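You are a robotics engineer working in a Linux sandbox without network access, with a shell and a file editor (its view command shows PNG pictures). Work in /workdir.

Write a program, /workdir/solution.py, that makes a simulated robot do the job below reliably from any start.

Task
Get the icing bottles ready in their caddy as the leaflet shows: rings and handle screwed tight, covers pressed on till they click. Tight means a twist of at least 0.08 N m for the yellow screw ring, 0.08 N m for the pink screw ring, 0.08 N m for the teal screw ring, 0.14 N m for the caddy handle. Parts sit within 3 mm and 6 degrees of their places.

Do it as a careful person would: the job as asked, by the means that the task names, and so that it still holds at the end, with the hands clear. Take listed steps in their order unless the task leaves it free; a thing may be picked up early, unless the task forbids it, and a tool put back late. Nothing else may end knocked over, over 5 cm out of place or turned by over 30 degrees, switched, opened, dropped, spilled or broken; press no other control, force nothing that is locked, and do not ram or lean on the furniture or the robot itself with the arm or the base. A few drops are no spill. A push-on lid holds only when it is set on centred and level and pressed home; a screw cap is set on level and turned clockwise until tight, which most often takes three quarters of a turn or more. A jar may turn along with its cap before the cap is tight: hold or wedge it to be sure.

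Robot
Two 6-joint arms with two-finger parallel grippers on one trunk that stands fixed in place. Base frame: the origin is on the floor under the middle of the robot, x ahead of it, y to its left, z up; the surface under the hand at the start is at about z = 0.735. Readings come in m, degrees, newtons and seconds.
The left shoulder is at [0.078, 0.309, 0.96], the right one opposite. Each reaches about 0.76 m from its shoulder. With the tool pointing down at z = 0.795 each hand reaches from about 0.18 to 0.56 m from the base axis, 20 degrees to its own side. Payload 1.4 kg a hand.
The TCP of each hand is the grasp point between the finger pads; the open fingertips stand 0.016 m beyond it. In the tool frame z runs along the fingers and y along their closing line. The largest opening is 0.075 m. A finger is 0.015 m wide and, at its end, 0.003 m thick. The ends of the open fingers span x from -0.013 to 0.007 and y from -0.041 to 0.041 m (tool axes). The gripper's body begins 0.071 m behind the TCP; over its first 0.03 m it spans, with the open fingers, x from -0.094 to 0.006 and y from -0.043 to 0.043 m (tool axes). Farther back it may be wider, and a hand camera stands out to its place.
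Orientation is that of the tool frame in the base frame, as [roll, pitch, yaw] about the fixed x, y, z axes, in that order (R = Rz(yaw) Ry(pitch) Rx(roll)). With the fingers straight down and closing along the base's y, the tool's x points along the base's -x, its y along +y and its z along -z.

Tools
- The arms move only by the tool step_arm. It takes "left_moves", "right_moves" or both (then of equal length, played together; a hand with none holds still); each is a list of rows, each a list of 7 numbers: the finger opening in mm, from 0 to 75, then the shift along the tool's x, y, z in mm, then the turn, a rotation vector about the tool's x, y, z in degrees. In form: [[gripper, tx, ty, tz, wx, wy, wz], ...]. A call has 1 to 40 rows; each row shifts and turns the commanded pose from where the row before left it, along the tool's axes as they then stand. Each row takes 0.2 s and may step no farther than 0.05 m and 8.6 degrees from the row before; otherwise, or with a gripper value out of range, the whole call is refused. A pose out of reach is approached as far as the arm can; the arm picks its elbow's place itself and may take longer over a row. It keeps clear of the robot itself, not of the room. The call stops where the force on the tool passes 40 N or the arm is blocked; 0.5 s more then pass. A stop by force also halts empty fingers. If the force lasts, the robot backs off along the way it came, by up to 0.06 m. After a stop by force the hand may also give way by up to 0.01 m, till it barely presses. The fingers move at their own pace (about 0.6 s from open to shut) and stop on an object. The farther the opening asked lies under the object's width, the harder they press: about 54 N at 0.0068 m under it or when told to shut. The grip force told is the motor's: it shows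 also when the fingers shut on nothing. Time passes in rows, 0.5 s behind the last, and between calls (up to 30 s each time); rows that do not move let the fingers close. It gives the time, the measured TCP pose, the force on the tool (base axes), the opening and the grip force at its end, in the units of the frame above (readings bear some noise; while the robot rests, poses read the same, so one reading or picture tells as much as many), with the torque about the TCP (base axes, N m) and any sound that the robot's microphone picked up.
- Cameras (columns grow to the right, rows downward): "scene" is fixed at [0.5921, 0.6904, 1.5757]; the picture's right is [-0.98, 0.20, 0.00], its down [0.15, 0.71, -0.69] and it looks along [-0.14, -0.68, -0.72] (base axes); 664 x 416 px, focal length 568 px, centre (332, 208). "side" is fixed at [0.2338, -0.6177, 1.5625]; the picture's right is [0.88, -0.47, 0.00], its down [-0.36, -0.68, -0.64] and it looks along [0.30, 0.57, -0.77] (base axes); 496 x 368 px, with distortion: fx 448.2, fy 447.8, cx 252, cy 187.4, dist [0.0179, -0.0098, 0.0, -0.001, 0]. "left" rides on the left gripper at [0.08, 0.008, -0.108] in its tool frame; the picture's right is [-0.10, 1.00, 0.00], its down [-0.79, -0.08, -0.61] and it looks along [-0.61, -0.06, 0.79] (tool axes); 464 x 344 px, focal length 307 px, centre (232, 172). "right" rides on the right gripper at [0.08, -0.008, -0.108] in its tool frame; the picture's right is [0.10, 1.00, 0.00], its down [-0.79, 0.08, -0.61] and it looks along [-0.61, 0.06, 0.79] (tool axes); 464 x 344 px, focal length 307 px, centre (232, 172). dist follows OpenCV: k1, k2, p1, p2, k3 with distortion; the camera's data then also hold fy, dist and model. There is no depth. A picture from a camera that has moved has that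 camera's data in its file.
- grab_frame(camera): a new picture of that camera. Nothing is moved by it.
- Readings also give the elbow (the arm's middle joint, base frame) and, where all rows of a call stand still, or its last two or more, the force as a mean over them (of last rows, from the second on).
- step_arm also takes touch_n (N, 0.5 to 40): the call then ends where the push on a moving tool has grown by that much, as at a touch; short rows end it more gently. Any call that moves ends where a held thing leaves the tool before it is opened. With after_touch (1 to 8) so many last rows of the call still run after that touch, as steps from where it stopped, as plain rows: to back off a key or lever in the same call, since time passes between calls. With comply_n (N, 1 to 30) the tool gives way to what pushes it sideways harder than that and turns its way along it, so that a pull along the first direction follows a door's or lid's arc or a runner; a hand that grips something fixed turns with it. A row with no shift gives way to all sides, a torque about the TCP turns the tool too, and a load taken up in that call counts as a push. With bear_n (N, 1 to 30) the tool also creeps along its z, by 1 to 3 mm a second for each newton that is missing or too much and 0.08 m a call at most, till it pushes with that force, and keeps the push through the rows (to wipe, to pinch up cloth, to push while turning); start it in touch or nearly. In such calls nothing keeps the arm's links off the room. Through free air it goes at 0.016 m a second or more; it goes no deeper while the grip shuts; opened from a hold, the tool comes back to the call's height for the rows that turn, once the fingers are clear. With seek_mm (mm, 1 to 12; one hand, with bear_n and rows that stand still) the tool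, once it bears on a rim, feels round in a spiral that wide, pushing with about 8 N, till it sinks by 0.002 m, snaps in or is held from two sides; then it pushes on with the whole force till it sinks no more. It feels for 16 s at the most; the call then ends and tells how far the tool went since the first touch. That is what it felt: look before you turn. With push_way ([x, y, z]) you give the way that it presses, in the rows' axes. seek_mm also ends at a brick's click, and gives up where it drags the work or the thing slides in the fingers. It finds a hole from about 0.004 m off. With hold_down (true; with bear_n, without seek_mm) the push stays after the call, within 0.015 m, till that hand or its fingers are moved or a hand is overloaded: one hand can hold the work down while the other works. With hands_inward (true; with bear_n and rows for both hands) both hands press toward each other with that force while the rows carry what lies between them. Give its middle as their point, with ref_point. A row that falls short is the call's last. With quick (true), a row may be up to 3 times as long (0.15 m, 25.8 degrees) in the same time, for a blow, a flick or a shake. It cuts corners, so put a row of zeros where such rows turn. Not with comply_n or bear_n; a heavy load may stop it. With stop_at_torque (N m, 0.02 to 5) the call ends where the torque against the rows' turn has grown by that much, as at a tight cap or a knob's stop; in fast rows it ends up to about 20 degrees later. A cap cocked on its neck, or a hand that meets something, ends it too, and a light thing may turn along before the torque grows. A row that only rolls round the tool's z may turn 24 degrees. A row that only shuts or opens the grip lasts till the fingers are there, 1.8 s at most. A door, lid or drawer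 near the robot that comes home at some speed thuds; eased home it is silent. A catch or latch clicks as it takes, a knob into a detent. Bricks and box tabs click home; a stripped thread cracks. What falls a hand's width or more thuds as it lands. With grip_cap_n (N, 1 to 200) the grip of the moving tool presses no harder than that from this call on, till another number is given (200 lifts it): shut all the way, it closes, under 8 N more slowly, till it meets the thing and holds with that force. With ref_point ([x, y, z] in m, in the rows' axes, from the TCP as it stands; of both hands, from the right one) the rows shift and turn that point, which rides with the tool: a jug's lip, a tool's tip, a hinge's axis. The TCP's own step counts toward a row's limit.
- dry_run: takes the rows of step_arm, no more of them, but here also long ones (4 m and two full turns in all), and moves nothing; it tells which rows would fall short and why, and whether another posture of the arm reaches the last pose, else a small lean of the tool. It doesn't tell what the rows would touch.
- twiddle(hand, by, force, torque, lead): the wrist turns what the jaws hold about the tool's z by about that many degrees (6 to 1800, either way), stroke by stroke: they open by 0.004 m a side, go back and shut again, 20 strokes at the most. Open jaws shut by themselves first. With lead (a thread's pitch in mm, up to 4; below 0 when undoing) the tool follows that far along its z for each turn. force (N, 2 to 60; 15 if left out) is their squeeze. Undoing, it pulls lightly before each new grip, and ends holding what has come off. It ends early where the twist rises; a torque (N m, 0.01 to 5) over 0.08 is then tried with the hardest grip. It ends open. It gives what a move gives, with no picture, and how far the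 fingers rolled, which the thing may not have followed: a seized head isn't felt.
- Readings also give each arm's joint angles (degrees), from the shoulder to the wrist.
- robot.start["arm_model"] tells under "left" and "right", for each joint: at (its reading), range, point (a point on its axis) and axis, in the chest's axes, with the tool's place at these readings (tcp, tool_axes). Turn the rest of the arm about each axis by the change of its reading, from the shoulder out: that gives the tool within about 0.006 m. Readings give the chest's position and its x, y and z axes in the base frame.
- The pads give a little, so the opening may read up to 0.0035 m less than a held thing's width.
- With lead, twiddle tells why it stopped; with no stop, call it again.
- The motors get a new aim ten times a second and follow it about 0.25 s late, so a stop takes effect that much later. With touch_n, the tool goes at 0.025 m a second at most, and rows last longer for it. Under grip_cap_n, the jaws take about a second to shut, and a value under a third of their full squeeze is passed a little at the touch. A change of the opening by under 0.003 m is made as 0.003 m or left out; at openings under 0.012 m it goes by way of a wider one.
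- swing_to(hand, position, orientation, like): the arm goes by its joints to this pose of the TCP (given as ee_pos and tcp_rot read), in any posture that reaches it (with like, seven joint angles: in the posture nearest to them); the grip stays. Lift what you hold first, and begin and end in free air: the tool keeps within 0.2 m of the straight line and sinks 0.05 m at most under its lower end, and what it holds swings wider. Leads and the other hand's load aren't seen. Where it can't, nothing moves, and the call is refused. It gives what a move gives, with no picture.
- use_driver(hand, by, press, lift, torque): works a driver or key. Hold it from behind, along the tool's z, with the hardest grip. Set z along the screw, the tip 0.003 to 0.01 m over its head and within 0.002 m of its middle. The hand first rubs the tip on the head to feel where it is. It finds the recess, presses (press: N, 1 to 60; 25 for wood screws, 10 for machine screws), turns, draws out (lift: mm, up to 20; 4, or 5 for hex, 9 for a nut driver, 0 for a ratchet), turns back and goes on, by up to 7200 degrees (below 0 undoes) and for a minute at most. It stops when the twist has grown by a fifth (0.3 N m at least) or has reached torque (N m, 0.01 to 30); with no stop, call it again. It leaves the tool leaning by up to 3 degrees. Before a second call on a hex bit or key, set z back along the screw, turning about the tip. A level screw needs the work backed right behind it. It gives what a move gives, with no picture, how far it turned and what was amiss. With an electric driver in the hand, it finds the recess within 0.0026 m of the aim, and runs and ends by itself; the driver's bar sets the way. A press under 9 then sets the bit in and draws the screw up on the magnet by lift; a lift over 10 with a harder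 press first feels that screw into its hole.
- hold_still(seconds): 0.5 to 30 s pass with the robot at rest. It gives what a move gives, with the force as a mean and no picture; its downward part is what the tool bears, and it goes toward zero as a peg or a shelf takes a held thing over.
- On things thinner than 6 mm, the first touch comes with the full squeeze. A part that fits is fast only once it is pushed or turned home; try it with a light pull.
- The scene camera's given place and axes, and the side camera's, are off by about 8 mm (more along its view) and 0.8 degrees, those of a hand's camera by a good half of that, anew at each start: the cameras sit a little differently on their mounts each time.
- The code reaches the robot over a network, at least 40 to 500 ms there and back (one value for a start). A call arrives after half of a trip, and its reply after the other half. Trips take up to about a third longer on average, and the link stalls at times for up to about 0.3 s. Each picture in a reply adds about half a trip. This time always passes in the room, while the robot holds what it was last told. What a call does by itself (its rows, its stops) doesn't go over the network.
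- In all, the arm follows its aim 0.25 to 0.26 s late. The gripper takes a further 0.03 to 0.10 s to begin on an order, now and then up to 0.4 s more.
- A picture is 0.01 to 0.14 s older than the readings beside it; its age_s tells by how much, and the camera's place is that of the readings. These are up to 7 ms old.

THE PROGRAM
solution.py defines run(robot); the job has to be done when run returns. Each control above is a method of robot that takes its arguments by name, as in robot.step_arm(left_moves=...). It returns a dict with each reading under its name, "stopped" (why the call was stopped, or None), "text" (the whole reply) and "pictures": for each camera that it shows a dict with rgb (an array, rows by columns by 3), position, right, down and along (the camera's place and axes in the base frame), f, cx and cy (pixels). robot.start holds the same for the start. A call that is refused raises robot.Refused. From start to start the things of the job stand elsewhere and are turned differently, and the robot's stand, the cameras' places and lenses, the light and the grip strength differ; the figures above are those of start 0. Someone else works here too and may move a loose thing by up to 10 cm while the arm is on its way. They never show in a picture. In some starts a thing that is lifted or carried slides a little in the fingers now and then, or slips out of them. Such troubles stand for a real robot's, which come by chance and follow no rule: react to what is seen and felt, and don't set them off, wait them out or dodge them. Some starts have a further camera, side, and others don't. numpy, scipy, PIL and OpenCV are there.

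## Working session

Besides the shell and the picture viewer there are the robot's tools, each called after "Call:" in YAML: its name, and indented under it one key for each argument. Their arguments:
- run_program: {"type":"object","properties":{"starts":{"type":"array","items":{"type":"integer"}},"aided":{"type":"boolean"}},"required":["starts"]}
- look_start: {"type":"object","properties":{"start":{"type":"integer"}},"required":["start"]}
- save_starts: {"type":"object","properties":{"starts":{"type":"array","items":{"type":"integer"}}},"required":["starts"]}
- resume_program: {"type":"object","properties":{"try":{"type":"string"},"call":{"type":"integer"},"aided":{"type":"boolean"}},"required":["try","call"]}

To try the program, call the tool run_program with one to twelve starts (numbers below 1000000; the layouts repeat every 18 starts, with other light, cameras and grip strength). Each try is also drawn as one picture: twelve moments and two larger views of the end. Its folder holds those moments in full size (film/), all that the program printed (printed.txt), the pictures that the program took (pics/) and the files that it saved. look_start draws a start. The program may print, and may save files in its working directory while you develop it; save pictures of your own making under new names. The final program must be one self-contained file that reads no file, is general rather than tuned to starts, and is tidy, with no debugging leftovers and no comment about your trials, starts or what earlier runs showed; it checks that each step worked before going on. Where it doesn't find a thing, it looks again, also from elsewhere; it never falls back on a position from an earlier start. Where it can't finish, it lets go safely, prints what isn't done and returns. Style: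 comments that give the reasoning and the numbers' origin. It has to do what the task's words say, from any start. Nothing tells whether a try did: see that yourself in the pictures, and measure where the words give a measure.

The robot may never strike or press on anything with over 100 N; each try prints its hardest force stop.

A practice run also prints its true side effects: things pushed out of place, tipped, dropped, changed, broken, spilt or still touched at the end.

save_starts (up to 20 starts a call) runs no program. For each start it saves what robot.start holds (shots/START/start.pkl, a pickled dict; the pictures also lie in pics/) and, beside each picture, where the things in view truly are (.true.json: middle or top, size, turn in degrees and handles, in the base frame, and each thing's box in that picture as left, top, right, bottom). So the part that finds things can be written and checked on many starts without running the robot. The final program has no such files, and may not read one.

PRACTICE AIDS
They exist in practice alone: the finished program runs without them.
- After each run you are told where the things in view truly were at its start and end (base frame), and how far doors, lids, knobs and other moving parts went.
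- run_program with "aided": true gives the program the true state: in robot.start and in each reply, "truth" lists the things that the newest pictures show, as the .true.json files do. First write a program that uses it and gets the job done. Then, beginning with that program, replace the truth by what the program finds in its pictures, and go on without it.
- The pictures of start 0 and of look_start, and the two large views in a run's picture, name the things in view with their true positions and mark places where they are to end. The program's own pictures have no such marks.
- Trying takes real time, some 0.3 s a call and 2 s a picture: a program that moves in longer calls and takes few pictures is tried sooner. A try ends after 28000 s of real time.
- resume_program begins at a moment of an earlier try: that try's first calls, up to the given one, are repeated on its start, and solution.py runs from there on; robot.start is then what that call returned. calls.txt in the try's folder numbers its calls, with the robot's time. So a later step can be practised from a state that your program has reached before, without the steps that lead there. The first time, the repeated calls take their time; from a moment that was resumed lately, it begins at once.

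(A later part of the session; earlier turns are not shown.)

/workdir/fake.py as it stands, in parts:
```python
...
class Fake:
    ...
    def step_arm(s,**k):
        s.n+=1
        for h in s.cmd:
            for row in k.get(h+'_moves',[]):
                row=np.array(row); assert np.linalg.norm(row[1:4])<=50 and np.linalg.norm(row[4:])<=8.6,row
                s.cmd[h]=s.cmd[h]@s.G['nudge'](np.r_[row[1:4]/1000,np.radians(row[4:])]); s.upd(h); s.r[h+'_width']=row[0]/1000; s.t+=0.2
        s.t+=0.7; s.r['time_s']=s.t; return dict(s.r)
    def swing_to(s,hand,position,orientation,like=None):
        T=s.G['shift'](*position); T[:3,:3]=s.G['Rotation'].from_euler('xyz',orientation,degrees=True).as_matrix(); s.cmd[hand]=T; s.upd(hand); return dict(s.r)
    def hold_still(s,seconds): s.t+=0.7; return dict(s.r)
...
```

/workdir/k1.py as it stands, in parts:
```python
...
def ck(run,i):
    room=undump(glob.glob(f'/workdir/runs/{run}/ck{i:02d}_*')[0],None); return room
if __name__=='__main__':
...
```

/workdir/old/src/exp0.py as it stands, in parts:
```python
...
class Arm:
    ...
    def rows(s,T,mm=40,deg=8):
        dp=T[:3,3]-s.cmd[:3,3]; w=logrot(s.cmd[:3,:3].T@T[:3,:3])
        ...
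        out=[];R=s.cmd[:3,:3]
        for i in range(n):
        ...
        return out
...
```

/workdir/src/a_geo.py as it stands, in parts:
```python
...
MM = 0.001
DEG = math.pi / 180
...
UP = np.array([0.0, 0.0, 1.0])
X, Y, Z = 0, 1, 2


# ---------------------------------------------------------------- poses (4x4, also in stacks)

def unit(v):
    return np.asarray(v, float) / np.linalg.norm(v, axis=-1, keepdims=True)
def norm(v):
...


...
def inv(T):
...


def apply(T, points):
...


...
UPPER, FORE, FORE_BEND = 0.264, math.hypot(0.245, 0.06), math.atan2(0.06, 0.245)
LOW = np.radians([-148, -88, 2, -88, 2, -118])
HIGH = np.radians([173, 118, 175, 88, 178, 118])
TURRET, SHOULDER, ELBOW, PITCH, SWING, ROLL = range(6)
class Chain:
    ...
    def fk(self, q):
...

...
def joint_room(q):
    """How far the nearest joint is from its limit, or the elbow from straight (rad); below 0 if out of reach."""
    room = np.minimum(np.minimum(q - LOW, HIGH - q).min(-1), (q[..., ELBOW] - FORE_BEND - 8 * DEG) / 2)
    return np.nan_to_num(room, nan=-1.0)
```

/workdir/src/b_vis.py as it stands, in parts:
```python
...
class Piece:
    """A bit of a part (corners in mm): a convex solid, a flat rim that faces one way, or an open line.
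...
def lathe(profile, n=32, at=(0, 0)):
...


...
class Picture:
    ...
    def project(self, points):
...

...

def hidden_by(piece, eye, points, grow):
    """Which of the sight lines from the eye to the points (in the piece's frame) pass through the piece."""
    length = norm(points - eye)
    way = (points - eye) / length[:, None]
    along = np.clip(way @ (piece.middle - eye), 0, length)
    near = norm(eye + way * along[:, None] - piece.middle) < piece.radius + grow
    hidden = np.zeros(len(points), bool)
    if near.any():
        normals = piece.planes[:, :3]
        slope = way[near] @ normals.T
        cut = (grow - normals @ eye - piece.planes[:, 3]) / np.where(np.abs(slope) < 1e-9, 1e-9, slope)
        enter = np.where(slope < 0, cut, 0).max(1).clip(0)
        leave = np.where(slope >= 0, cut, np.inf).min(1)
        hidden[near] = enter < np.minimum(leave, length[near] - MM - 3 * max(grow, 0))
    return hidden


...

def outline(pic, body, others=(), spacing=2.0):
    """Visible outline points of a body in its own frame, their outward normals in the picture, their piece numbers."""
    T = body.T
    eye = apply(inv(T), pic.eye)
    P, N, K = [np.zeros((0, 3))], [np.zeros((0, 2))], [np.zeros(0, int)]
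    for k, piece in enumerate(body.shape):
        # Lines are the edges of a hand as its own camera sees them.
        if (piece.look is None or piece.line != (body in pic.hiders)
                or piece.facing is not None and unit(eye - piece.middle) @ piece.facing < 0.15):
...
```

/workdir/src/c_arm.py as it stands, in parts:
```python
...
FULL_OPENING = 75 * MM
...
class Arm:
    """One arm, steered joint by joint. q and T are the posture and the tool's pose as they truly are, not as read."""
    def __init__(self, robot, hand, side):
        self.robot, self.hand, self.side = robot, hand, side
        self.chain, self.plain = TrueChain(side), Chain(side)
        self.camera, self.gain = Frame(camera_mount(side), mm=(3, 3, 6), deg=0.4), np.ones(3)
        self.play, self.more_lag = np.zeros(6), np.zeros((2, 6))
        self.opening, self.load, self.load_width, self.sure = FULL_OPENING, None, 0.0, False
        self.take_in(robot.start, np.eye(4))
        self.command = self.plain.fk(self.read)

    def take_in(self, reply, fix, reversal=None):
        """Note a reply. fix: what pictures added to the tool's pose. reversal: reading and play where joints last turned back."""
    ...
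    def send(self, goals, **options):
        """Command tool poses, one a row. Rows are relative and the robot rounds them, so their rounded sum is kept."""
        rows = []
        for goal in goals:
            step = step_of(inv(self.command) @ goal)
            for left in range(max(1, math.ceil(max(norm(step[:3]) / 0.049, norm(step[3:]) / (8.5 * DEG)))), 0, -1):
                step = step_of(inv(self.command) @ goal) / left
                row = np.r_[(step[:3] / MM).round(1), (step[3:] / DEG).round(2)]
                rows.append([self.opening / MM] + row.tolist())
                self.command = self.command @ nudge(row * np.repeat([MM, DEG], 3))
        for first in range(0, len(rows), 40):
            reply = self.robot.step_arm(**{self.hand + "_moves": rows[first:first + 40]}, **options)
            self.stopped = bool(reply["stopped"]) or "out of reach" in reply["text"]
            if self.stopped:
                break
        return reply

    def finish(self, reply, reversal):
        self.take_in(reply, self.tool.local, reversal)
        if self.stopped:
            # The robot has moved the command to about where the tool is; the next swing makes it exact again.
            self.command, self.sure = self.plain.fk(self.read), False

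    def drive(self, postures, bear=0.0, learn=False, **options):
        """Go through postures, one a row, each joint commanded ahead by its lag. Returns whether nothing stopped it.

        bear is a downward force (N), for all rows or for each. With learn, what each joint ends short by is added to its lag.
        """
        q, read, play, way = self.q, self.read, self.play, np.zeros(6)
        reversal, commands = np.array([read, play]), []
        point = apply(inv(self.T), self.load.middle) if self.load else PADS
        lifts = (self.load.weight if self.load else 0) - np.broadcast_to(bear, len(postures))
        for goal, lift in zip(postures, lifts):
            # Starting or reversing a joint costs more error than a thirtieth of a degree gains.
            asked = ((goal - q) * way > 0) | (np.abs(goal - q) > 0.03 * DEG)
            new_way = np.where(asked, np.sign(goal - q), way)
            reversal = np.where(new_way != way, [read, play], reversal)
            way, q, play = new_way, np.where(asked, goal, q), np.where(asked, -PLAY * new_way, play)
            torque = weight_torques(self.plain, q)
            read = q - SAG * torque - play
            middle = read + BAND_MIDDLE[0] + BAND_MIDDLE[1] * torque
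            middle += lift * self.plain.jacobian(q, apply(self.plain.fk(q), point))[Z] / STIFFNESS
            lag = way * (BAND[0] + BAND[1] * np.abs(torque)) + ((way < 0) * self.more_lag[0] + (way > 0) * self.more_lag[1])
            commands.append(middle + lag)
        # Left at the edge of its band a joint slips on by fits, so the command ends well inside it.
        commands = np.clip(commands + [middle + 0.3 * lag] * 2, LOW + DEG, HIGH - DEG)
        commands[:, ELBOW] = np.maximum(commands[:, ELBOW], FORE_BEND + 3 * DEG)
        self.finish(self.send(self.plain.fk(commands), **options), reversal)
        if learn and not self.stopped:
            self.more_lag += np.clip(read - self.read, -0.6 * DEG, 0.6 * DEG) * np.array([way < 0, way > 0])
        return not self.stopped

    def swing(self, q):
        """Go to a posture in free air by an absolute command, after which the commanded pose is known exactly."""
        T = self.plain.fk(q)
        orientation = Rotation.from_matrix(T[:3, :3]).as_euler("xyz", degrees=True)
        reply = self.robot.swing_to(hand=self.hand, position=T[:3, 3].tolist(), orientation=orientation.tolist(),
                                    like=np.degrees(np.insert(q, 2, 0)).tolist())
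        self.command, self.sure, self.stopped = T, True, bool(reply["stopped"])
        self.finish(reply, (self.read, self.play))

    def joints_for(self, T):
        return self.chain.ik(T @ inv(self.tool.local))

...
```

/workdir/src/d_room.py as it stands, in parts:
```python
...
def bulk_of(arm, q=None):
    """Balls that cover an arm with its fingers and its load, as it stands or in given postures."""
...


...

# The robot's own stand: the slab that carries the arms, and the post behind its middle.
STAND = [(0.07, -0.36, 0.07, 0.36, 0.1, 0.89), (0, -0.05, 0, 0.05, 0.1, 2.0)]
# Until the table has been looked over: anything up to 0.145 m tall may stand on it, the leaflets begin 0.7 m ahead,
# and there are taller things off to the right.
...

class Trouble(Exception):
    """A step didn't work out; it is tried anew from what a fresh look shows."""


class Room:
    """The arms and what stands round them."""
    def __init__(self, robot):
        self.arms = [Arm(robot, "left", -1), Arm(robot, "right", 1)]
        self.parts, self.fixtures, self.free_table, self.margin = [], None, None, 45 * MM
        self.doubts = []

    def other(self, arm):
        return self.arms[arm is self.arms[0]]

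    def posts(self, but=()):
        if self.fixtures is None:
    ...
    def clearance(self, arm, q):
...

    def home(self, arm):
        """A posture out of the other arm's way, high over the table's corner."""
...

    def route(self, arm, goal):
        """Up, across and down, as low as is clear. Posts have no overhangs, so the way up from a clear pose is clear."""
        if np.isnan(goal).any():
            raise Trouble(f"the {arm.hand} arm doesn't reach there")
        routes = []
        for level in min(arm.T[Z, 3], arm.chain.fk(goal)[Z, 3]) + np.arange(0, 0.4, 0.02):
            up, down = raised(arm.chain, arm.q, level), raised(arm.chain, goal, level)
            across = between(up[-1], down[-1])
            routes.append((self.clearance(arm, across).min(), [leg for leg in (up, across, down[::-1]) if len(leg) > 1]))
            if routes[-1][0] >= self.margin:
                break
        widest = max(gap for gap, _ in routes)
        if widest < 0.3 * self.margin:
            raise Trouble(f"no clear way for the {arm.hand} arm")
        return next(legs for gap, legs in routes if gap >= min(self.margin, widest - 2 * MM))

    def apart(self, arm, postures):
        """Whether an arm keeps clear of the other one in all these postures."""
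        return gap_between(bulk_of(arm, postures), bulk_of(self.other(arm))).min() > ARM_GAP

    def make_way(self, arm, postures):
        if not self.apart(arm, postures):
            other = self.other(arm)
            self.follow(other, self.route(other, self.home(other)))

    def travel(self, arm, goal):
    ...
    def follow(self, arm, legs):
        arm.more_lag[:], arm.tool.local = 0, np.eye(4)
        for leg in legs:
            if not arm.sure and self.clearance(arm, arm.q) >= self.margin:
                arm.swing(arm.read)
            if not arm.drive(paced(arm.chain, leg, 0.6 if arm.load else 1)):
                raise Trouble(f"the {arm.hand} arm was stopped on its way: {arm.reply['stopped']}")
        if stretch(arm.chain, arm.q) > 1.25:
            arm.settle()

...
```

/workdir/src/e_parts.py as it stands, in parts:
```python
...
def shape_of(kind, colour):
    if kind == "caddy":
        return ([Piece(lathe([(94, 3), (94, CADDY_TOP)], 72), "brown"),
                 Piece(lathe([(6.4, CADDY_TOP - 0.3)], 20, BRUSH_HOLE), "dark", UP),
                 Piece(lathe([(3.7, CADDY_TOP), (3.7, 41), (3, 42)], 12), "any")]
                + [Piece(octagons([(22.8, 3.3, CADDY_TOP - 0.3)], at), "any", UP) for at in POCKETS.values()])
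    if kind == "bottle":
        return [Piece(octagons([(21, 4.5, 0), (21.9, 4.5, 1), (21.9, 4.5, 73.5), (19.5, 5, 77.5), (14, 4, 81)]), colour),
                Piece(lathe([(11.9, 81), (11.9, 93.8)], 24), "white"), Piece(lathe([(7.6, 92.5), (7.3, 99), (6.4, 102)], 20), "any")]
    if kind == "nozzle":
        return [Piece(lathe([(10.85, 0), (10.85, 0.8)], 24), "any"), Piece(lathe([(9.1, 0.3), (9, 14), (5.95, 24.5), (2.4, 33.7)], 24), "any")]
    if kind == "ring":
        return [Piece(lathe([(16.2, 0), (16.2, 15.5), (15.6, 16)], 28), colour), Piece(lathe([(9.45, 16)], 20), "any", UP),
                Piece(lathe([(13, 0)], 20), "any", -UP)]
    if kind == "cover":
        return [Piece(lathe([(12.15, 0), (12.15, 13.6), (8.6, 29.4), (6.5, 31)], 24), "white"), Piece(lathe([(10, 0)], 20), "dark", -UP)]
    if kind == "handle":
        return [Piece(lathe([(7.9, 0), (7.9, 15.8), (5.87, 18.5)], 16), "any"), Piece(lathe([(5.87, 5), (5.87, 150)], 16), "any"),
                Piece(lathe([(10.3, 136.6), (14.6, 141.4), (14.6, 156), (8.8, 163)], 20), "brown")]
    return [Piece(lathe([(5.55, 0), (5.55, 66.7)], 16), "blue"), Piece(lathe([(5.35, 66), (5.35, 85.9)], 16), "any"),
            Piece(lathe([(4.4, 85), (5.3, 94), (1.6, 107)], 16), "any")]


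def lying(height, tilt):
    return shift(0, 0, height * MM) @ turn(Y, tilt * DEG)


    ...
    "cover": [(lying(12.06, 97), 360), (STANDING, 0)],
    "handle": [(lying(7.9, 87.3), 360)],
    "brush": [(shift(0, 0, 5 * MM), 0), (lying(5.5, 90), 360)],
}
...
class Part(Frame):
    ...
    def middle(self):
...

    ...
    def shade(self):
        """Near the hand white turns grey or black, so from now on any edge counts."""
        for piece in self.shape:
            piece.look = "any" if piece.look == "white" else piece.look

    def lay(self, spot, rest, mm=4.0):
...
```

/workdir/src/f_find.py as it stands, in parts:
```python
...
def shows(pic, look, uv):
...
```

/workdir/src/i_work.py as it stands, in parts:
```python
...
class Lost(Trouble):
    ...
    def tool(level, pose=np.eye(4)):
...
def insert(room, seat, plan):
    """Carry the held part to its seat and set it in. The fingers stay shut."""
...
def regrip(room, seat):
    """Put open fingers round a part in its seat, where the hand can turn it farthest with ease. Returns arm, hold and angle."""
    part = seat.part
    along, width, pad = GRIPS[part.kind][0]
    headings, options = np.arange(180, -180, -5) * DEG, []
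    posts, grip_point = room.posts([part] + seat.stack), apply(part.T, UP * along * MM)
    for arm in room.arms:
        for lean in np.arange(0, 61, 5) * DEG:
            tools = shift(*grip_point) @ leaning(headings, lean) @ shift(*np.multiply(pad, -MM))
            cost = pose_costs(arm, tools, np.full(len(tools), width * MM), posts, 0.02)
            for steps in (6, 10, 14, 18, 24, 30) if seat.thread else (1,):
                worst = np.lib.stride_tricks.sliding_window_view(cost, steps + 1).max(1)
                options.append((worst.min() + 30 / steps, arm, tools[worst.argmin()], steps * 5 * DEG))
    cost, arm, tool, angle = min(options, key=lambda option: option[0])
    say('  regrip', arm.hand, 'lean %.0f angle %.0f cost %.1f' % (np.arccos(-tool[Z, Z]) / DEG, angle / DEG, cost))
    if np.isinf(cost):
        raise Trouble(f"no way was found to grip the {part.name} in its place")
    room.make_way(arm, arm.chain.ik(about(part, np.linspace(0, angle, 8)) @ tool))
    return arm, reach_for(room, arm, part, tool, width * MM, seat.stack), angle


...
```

```bash
cd /workdir; cat > ed.py <<'E'
def sub(f,*pairs):
    p=f'/workdir/src/{f}.py'; s=open(p).read()
    for a,b in zip(pairs[::2],pairs[1::2]):
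        assert s.count(a)==1,(f,s.count(a),a[:80]); s=s.replace(a,b)
    open(p,'w').write(s)
def fn(f,start,end,new):
    """replace from the line that starts with `start` up to (not incl.) the one that starts with `end` (None: end of file)"""
    p=f'/workdir/src/{f}.py'; s=open(p).read(); assert s.count('\n'+start)==1,(f,start,s.count('\n'+start))
    i=s.index('\n'+start)+1; j=len(s) if end is None else s.index('\n'+end,i)+1
    open(p,'w').write(s[:i]+new+s[j:])
E
python3 - <<'E'
import sys; sys.path.insert(0,'/workdir')
from ed import *
sub('a_geo','''X, Y, Z = 0, 1, 2
''','''X, Y, Z = 0, 1, 2


class Trouble(Exception):
    """A step didn't work out; it is tried anew from what a fresh look shows."""
''','''    room = np.minimum(np.minimum(q - LOW, HIGH - q).min(-1), (q[..., ELBOW] - FORE_BEND - 8 * DEG) / 2)
''','''    # The wrist's pitch lags more and more over the last degrees of its range, so these don't count.
    high = HIGH - 5 * DEG * (np.arange(6) == PITCH)
    room = np.minimum(np.minimum(q - LOW, high - q).min(-1), (q[..., ELBOW] - FORE_BEND - 8 * DEG) / 2)
''')
fn('b_vis','def hidden_by','def outline','''def hidden_by(piece, eyes, points, grow):
    """Which of the sight lines from the eyes to the points (in the piece's frame) pass through the piece."""
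    eyes, length = np.broadcast_to(eyes, points.shape), norm(points - eyes)
    way = (points - eyes) / length[:, None]
    along = np.clip((way * (piece.middle - eyes)).sum(1), 0, length)
    near = norm(eyes + way * along[:, None] - piece.middle) < piece.radius + grow
    hidden = np.zeros(len(points), bool)
    if near.any():
        normals = piece.planes[:, :3].T
        slope = way[near] @ normals
        cut = (grow - eyes[near] @ normals - piece.planes[:, 3]) / np.where(np.abs(slope) < 1e-9, 1e-9, slope)
        enter = np.where(slope < 0, cut, 0).max(1).clip(0)
        leave = np.where(slope >= 0, cut, np.inf).min(1)
        hidden[near] = enter < np.minimum(leave, length[near] - MM - 3 * max(grow, 0))
    return hidden


def unhidden(eyes, points, bodies, grow):
    """Which sight lines pass all the bodies with some room to spare."""
    eyes, clear = np.broadcast_to(eyes, points.shape), np.ones(len(points), bool)
    for body in bodies:
        into = inv(body.T)
        for piece in body.shape:
            if piece.planes is not None and clear.any():
                clear[clear] = ~hidden_by(piece, apply(into, eyes[clear]), apply(into, points[clear]), grow)
    return clear


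def in_sight(pic, points, others):
    """Which points lie in the picture with none of the other bodies before them."""
    uv, depth = pic.project(points)
    keep = (depth > 0.01) & (uv > 3).all(1) & (uv < pic.size - 4).all(1)
    keep[keep] = unhidden(pic.eye, points[keep], others, 1.2 * MM)
    return keep


''')
sub('c_arm','''        self.opening, self.load, self.load_width, self.sure = FULL_OPENING, None, 0.0, False
''','''        self.opening, self.load, self.load_width, self.sure, self.stopped = FULL_OPENING, None, 0.0, False, False
        self.partner, self.goal, self.bad_goals = None, None, []
''','''            reply = self.robot.step_arm(**{self.hand + "_moves": rows[first:first + 40]}, **options)
''','''            try:
                reply = self.robot.step_arm(**{self.hand + "_moves": rows[first:first + 40]}, **options)
            except self.robot.Refused as refusal:
                self.stopped = True
                self.finish(self.robot.hold_still(seconds=0.5), None)
                raise Trouble(f"a move was refused: {refusal}")
''','''            # The robot has moved the command to about where the tool is; the next swing makes it exact again.
            self.command, self.sure = self.plain.fk(self.read), False
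''','''            # A stop moves the commands of both hands to about where they are.
            self.partner.take_in(reply, self.partner.tool.local)
            for arm in (self, self.partner):
                arm.command, arm.sure = arm.plain.fk(arm.read), False
''','''        q, read, play, way = self.q, self.read, self.play, np.zeros(6)
''','''        if not self.sure:
            self.pin_command()
        q, read, play, way = self.q, self.read, self.play, np.zeros(6)
''')
fn('c_arm','    def swing(self, q)','    def joints_for','''    def pin_command(self):
        """Command the present posture absolutely, after which the commanded pose is known exactly."""
        T = self.plain.fk(self.read)
        orientation = Rotation.from_matrix(T[:3, :3]).as_euler("xyz", degrees=True)
        try:
            reply = self.robot.swing_to(hand=self.hand, position=T[:3, 3].tolist(), orientation=orientation.tolist(),
                                        like=np.degrees(np.insert(self.read, 2, 0)).tolist())
        except self.robot.Refused:
            return
        self.command, self.sure, self.stopped = T, True, bool(reply["stopped"])
        self.finish(reply, (self.read, self.play))

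    def aversion(self, q):
        """A cost for postures that are like one in which the present step has gone wrong."""
        return sum(2.0 * (np.abs(q - bad).max(-1) < 15 * DEG) for bad in self.bad_goals)

''')
sub('d_room','''# The robot's own stand: the slab that carries the arms, and the post behind its middle.
STAND = [(0.07, -0.36, 0.07, 0.36, 0.1, 0.89), (0, -0.05, 0, 0.05, 0.1, 2.0)]
''','''# The robot's own stand: the slab that carries the arms, the post behind its middle, and the two shoulders.
STAND = [(0.07, -0.36, 0.07, 0.36, 0.1, 0.89), (0, -0.05, 0, 0.05, 0.1, 2.0), (0.07, 0.3, 0.07, 0.3, 0.055, 1.02),
         (0.07, -0.3, 0.07, -0.3, 0.055, 1.02)]
''','''class Trouble(Exception):
    """A step didn't work out; it is tried anew from what a fresh look shows."""


''','','''        self.arms = [Arm(robot, "left", -1), Arm(robot, "right", 1)]
''','''        self.arms = [Arm(robot, "left", -1), Arm(robot, "right", 1)]
        for arm, partner in zip(self.arms, self.arms[::-1]):
            arm.partner = partner
''','''    def other(self, arm):
        return self.arms[arm is self.arms[0]]

''','','''        routes = []
''','''        routes, arm.goal = [], goal
''','bulk_of(self.other(arm))','bulk_of(arm.partner)','''            other = self.other(arm)
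            self.follow(other, self.route(other, self.home(other)))
''','''            self.follow(arm.partner, self.route(arm.partner, self.home(arm.partner)))
''','''            if not arm.sure and self.clearance(arm, arm.q) >= self.margin:
                arm.swing(arm.read)
''','')
sub('g_survey','''    for arm in room.arms:
        arm.swing(arm.read)
''','')
fn('e_parts','    if kind == "handle":','def lying','''    if kind == "handle":
        return [Piece(lathe([(7.95, 0), (7.95, 19.5), (5.95, 24)], 16), "any"), Piece(lathe([(5.95, 5), (5.95, 150)], 16), "any"),
                Piece(lathe([(9.6, 138.6), (14.9, 143.4), (14.9, 157), (10.7, 163)], 20), "brown")]
    return [Piece(lathe([(5.8, 0), (5.8, 67.4)], 16), "blue"), Piece(lathe([(5.7, 66.5), (5.7, 87.5)], 16), "any"),
            Piece(lathe([(4.8, 86.5), (5.6, 95), (3.2, 105), (1, 110.5)], 16), "any")]


''')
sub('e_parts','"handle": [(lying(7.9, 87.3), 360)]','"handle": [(lying(7.95, 87.2), 360)]','lying(5.5, 90)','lying(5.8, 90)',
'''        """Near the hand white turns grey or black, so from now on any edge counts."""
        for piece in self.shape:
            piece.look = "any" if piece.look == "white" else piece.look
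''','''        """Near the hand white turns grey or black and shiny blue turns grey, so from now on any edge counts."""
        for piece in self.shape:
            piece.look = "any" if piece.look in ("white", "blue") else piece.look
''')
E
cat src/h_plan.py | sed -n 1,12p >/dev/null; grep -n "room.other\|\.other(" src/*.py
```

```text
src/exp6.py:8:        robot.grab_frame(camera=room.other(arm).hand)
src/i_work.py:26:    other = room.other(arm)
```

```bash
cd /workdir; ls; wc -l src/*.py; cat ed.py; cat mk.sh
```

```text
__pycache__
a1.py
a2.py
a3.py
a4.py
a5.py
a6.py
a7.py
a8.py
ck.py
crop.py
data
dev.py
ed.py
fake.py
h1.py
h2.py
h3.py
h4.py
h5.py
h6.py
k1.py
k2.py
mk.sh
mont.py
old
p0.py
p1.py
p2.py
p3.py
p4.py
p5.py
p6.py
p7.py
p8.py
p9.py
pics
plot.py
r1.py
r2.py
r3.py
r4.py
r5.py
r6.py
r7.py
r8.py
replay.py
runs
s1.py
s2.py
s3.py
s4.py
sh.py
shots
solution.py
src
start0
t1.py
tmp
truths.py
v1.py
v2.py
v3.py
v4.py
v5.py
v6.py
v7.py
v8.py
v9.py
zoom.py
   155 src/a_geo.py
   368 src/b_vis.py
   297 src/c_arm.py
   152 src/d_room.py
   119 src/e_parts.py
    85 src/exp3.py
    18 src/exp4.py
    10 src/exp5.py
    38 src/exp6.py
    59 src/exp7.py
    69 src/exp8.py
    90 src/f_find.py
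   188 src/g_survey.py
    11 src/go.py
   196 src/h_plan.py
   391 src/i_work.py
   104 src/j_job.py
    63 src/spy.py
  2413 total
def sub(f,*pairs):
    p=f'/workdir/src/{f}.py'; s=open(p).read()
    for a,b in zip(pairs[::2],pairs[1::2]):
        assert s.count(a)==1,(f,s.count(a),a[:80]); s=s.replace(a,b)
    open(p,'w').write(s)
def fn(f,start,end,new):
    """replace from the line that starts with `start` up to (not incl.) the one that starts with `end` (None: end of file)"""
    p=f'/workdir/src/{f}.py'; s=open(p).read(); assert s.count('\n'+start)==1,(f,start,s.count('\n'+start))
    i=s.index('\n'+start)+1; j=len(s) if end is None else s.index('\n'+end,i)+1
    open(p,'w').write(s[:i]+new+s[j:])
#!/bin/sh
# mk.sh [dev files...]: builds solution.py
cd /workdir; cat src/[a-z]_*.py > solution.py; for f in "$@"; do cat src/$f.py >> solution.py; done; python3 -m py_compile solution.py && wc -l solution.py
```

```bash
cd /workdir; cat src/h_plan.py
```

```text
# ---------------------------------------------------------------- choosing how to hold a part

# Grips across each kind: how far along its axis, the part's width there (mm) and the point of the pads.
GRIPS = {
    "bottle": [(62, 44, DEEP)],
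    "nozzle": [(11.5, 17.9, SHALLOW), (7, 18.1, TIP)],
    "ring": [(11.5, 32.4, SHALLOW), (4.5, 32.4, SHALLOW), (8, 32.4, TIP)],
    "cover": [(11.5, 24.3, SHALLOW), (5, 24.3, TIP), (17, 23.3, TIP)],
    "handle": [(149, 29.2, SHALLOW)],
    "brush": [(56, 11.1, SHALLOW), (78, 10.7, SHALLOW), (58, 11.1, TIP)],
}
# The rests in which a part may be put down on its way, to be taken anew.
WAY_RESTS = {"bottle": (0, 1), "nozzle": (0,), "ring": (0, 2), "cover": (0, 1), "handle": (0,), "brush": (1,)}
FINGER_GAP = 7 * MM
# Costs are about 1 for an easy pose and 4 for a tight one; putting a part down on the way costs this much more.
DETOUR = 2.5


class Holds:
    """Poses of the tool relative to a part, up to a turn about the part's axis, with the part's width between the pads."""

    def __init__(self, part, holder=None):
        holds = [(shift(0, 0, along * MM) @ leaning(0, lean), width * MM, pad)
                 for along, width, pad in GRIPS[part.kind] for lean in np.arange(-180, 180, 4) * DEG]
        if part.kind == "cover":
            # Held by its ends, a cover can be taken with the hand leaning across it.
            holds.append((shift(0, 0, part.length / 2) @ turn(X, math.pi / 2), part.length, TIP))
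        holds = [(pose @ shift(*np.multiply(pad, -MM)), width, 2.0 * (pad == TIP)) for pose, width, pad in holds]
        holds = [hold for hold in holds if gap_between(carried(hold[0], BODY_BALLS), part.balls) > 3 * MM]
        if holder:
            # A part that is held as planned but for a few millimetres can go where it was planned to.
            planned = inv(shift(*PADS) @ part.local)
            slip = step_of(inv(shift(*PADS)) @ part.parent.local)
            near = norm(slip[:3]) < 6 * MM and norm(slip[3:]) < 12 * DEG
            holds += [(planned, holder.width, 8 if near else 60), (inv(holder.in_hand), holder.width, 0)]
        self.poses, self.width, self.cost = (np.array(column) for column in zip(*holds))
        self.spins = np.arange(0, 360, 90 if part.kind == "bottle" else 10) * DEG


def pose_costs(arm, tools, widths, posts, lift):
    """How awkward each tool pose is, with the fingers open round a part; infinite if it can't be had or lifted from."""
    q = arm.chain.ik(tools)
    cost, room = np.full(len(q), np.inf), joint_room(q)
    rows = room > 2 * DEG
    room[rows] = np.minimum(room[rows], joint_room(arm.chain.ik(shift(0, 0, lift) @ tools[rows])) + DEG)
    for width in set(widths):
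        rows = np.nonzero((room > 2 * DEG) & (widths == width))[0]
        bulk, fingers = arm_balls(arm.chain, q[rows]), carried(tools[rows], finger_balls(width + 2 * FINGER_GAP))
        above = (height(bulk) > 2 * MM) & (height(fingers) > 0.5 * MM)
        rows, bulk, fingers = rows[above], bulk[above], fingers[above]
        gap = np.minimum(gap_to_posts(np.concatenate([bulk, fingers], 1), posts), height(bulk) + 2 * MM)
        lean = np.arccos(-tools[rows, Z, Z])
        cost[rows] = (np.where(gap > 2.5 * MM, 5 / (1 + (gap / (6 * MM)) ** 2), np.inf) + 3 / (1 + (room[rows] / (5 * DEG)) ** 2)
                      + (lean / (45 * DEG)) ** 2 + 8 * tools[rows, Z, Y] ** 2)
    return cost


class Grips:
    """Every way in which either arm can hold a part at each of some spots. local is the part's pose at a spot."""

    def __init__(self, room, holds, spots, local, posts, lift, allowed=True):
        tools = local @ turn(Z, holds.spins) @ holds.poses[:, None]
        self.hold, spin = np.nonzero((np.abs(tools[..., Z, Y]) < 0.36) & (tools[..., Z, Z] < 0.1) & np.reshape(allowed, (-1, 1)))
        self.tools = spots[:, None] @ tools[self.hold, spin]
        self.spin, self.holds = holds.spins[spin], holds
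        self.cost = self.costs_with(room, posts, lift, self.tools)

    def costs_with(self, room, posts, lift, tools):
        widths = np.tile(self.holds.width[self.hold], len(tools))
        cost = [pose_costs(arm, tools.reshape(-1, 4, 4), widths, posts, lift) for arm in room.arms]
        return np.reshape(cost, (2,) + tools.shape[:2]) + self.holds.cost[self.hold] / 2

    def by_hold(self):
        """The least cost for each arm, spot and hold."""
        return np.stack([self.cost[..., self.hold == k].min(-1, initial=np.inf) for k in range(len(self.holds.width))], -1)

    def best(self, arm, hold, spot_costs=0):
        """The cost and the tool pose of the best way for one arm and hold, counting a further cost for each spot."""
        cost = np.where(self.hold == hold, self.cost[arm] + np.reshape(spot_costs, (-1, 1)), np.inf)
        return (cost.min(), self.tools[np.unravel_index(cost.argmin(), cost.shape)]) if cost.size else (np.inf, None)


def free_spots(room, part, rest):
    """Spots in the open, within easy reach, for a part in one of its rests."""
    local, period = RESTS[part.kind][rest]
    cells = cells_in((0.27, -0.36), (0.63, 0.37), 0.03)
    gap = gap_to_posts(np.column_stack([cells, np.full(len(cells), 0.03)])[:, None], room.posts([part]))
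    cells = cells[np.argsort(-gap + 0.02 * norm(cells[:, :2] - (0.42, 0)))[:140]]
    which, yaw = grid(np.arange(len(cells)), np.arange(0, max(period, 1), 15 if period < 360 else 20) * DEG)
    grip = apply(local, UP * GRIPS[part.kind][0][0] * MM)
    spots = shift(*cells[which].T) @ turn(Z, yaw) @ shift(*-grip[:2])
    balls = carried(spots @ local, part.balls)
    i, j = np.moveaxis(np.clip((balls[..., :2] - WORK_AREA[0]) / CELL, 0, np.array(room.free_table.shape) - 1).astype(int), -1, 0)
    good = (room.free_table[i, j] > balls[..., 3] + 0.02).all(1) & (gap_to_posts(balls, room.posts([part])) > 0.02)
    # Of many spots a spread-out few will do.
    kept = np.unique(which[good])
    return spots[good & np.isin(which, kept[::math.ceil(len(kept) / 30) or 1])]


class Plan:
    """The cheapest way from where a part is to its seat, if need be by way of places on the table.

    For a part that lies free it gives the arm, the tool's pose and the width to grip; for a held part the tool's pose
    at which to let go, and whether that is at the seat (rest is None) or on the table.
    """

    def __init__(self, room, part, seat):
        holder = next((arm for arm in room.arms if arm.load is part), None)
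        holds = Holds(part, holder)
        final = seat.grips(room, holds)
        onward = final.by_hold()[:, 0]
        if holder:
            start = np.full(onward.shape, np.inf)
            start[room.arms.index(holder), -2:] = 0
        else:
            pull = 0.04 if part.kind == "brush" else 0.015
            beneath = seat.stack if part.rest is None else []
            here = Grips(room, holds, np.eye(4)[None], part.T, room.posts([part] + beneath), pull)
            start = here.by_hold()[:, 0]
        ends = [(final, 0, None)]
        if (start + onward).min() > DETOUR + 2.5:
            stops = {rest: Grips(room, holds, free_spots(room, part, rest), RESTS[part.kind][rest][0], room.posts([part]), 0.015)
                     for rest in WAY_RESTS[part.kind]}
            costs = {rest: stop.by_hold() for rest, stop in stops.items()}
            for _ in range(3):
                values = {rest: (cost + onward[:, None]).min((0, 2)) + DETOUR for rest, cost in costs.items()}
                for rest, cost in costs.items():
                    onward = np.minimum(onward, (cost + values[rest][:, None]).min(1, initial=np.inf))
            ends += [(stops[rest], values[rest], rest) for rest in stops]
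        self.cost = (start + onward).min()
        if np.isinf(self.cost):
            raise Trouble(f"no way was found to take the {part.name} to its place")
        index, hold = np.unravel_index((start + onward).argmin(), start.shape)
        self.arm, self.width = room.arms[index], holds.width[hold]
        (_, self.tool), self.rest = min(((grips.best(index, hold, value), rest) for grips, value, rest in ends), key=lambda end: end[0][0])
        self.then = self.tool @ inv(holds.poses[hold])
        if not holder:
            self.tool = here.best(index, hold)[1]


# For each kind, in mm over the foot of what bears it: where its foot comes to rest when it is set on, the top of what it
# has to be lowered past, and where the close fit begins.
LEVELS = {"bottle": (POCKET_FLOOR, CADDY_TOP, CADDY_TOP), "nozzle": (94, 102, 102), "ring": (92, 127.7, 95),
          "cover": (100.5, 127.7, 108), "handle": (35.4, 42, 42), "brush": (POCKET_FLOOR, CADDY_TOP, CADDY_TOP)}
# The threads: how far they turn from being set on to their end (deg), and how far they draw the part down (mm).
THREADS = {"ring": (1695, 8.6), "handle": (1440, 5.4)}
FIRST_STROKE = 50 * DEG


class Seat(Frame):
    """Where a part belongs, on the caddy or on a bottle. It is lowered into it from depth above; the close fit begins at rim.

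    stack is what stands beneath it. fast tells that the part needs no more screwing or pressing.
    """

    def __init__(self, part, parent, at=(0, 0), stack=()):
        level, top, rim = np.multiply(LEVELS[part.kind], MM)
        super().__init__(shift(*np.multiply(at, MM), level), parent)
        self.part, self.depth, self.rim, self.stack = part, top - level, rim - level, list(stack)
        self.thread, self.travel = np.multiply(THREADS.get(part.kind, (0, 0)), (DEG, MM))
        self.turned, self.fast = 0.0, False

    @property
    def filled(self):
        return self.part.parent is self

    def grips(self, room, holds):
        """The fingers have to stay above the part's foot, and a hand near level can't be lined up by its wrist."""
        fingers = carried(holds.poses, finger_balls(0.02))
        upright = (-holds.poses[:, Z, Z] > (-0.1 if self.part.kind == "handle" else 0.4)) & (np.abs(holds.poses[:, Z, Y]) < 0.2)
        allowed = upright & ((fingers[..., Z] - fingers[..., 3]).min(1) > 0.5 * MM)
        posts, lift = room.posts([self.part] + self.stack), self.depth + 0.01
        grips = Grips(room, holds, self.T[None], np.eye(4), posts, lift, allowed)
        if self.thread:
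            # What is screwed on gets its first turn in the same grip, so that the thread has it when the fingers open.
            for angle in (FIRST_STROKE / 2, FIRST_STROKE):
                turned = self.T @ turn(Z, -angle) @ inv(self.T) @ grips.tools
                grips.cost = np.maximum(grips.cost, grips.costs_with(room, posts, 0, turned))
        return grips


def seats_in_order(parts):
    """The leaflet's steps: bottles, nozzles, rings, covers, handle, brush. Nozzles and covers fit any bottle."""
    kinds = {kind: [part for part in parts if part.kind == kind] for kind in RESTS}
    caddy, bottles = kinds["caddy"][0], {part.colour: part for part in kinds["bottle"]}
    # The far bottle is served first, while nothing yet stands on those before it.
    colours = sorted(bottles, key=lambda colour: -apply(caddy.T, np.r_[POCKETS[colour], 0] * MM)[X])
    seats = [Seat(bottles[colour], caddy, POCKETS[colour]) for colour in colours]
    stacks = [[bottles[colour]] for colour in colours]
    for layer in (kinds["nozzle"], sorted(kinds["ring"], key=lambda ring: colours.index(ring.colour)), kinds["cover"]):
        for part, stack in zip(layer, stacks):
            seats.append(Seat(part, stack[0], stack=stack))
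            stack.append(part)
    return seats + [Seat(kinds["handle"][0], caddy), Seat(kinds["brush"][0], caddy, BRUSH_HOLE)]
```

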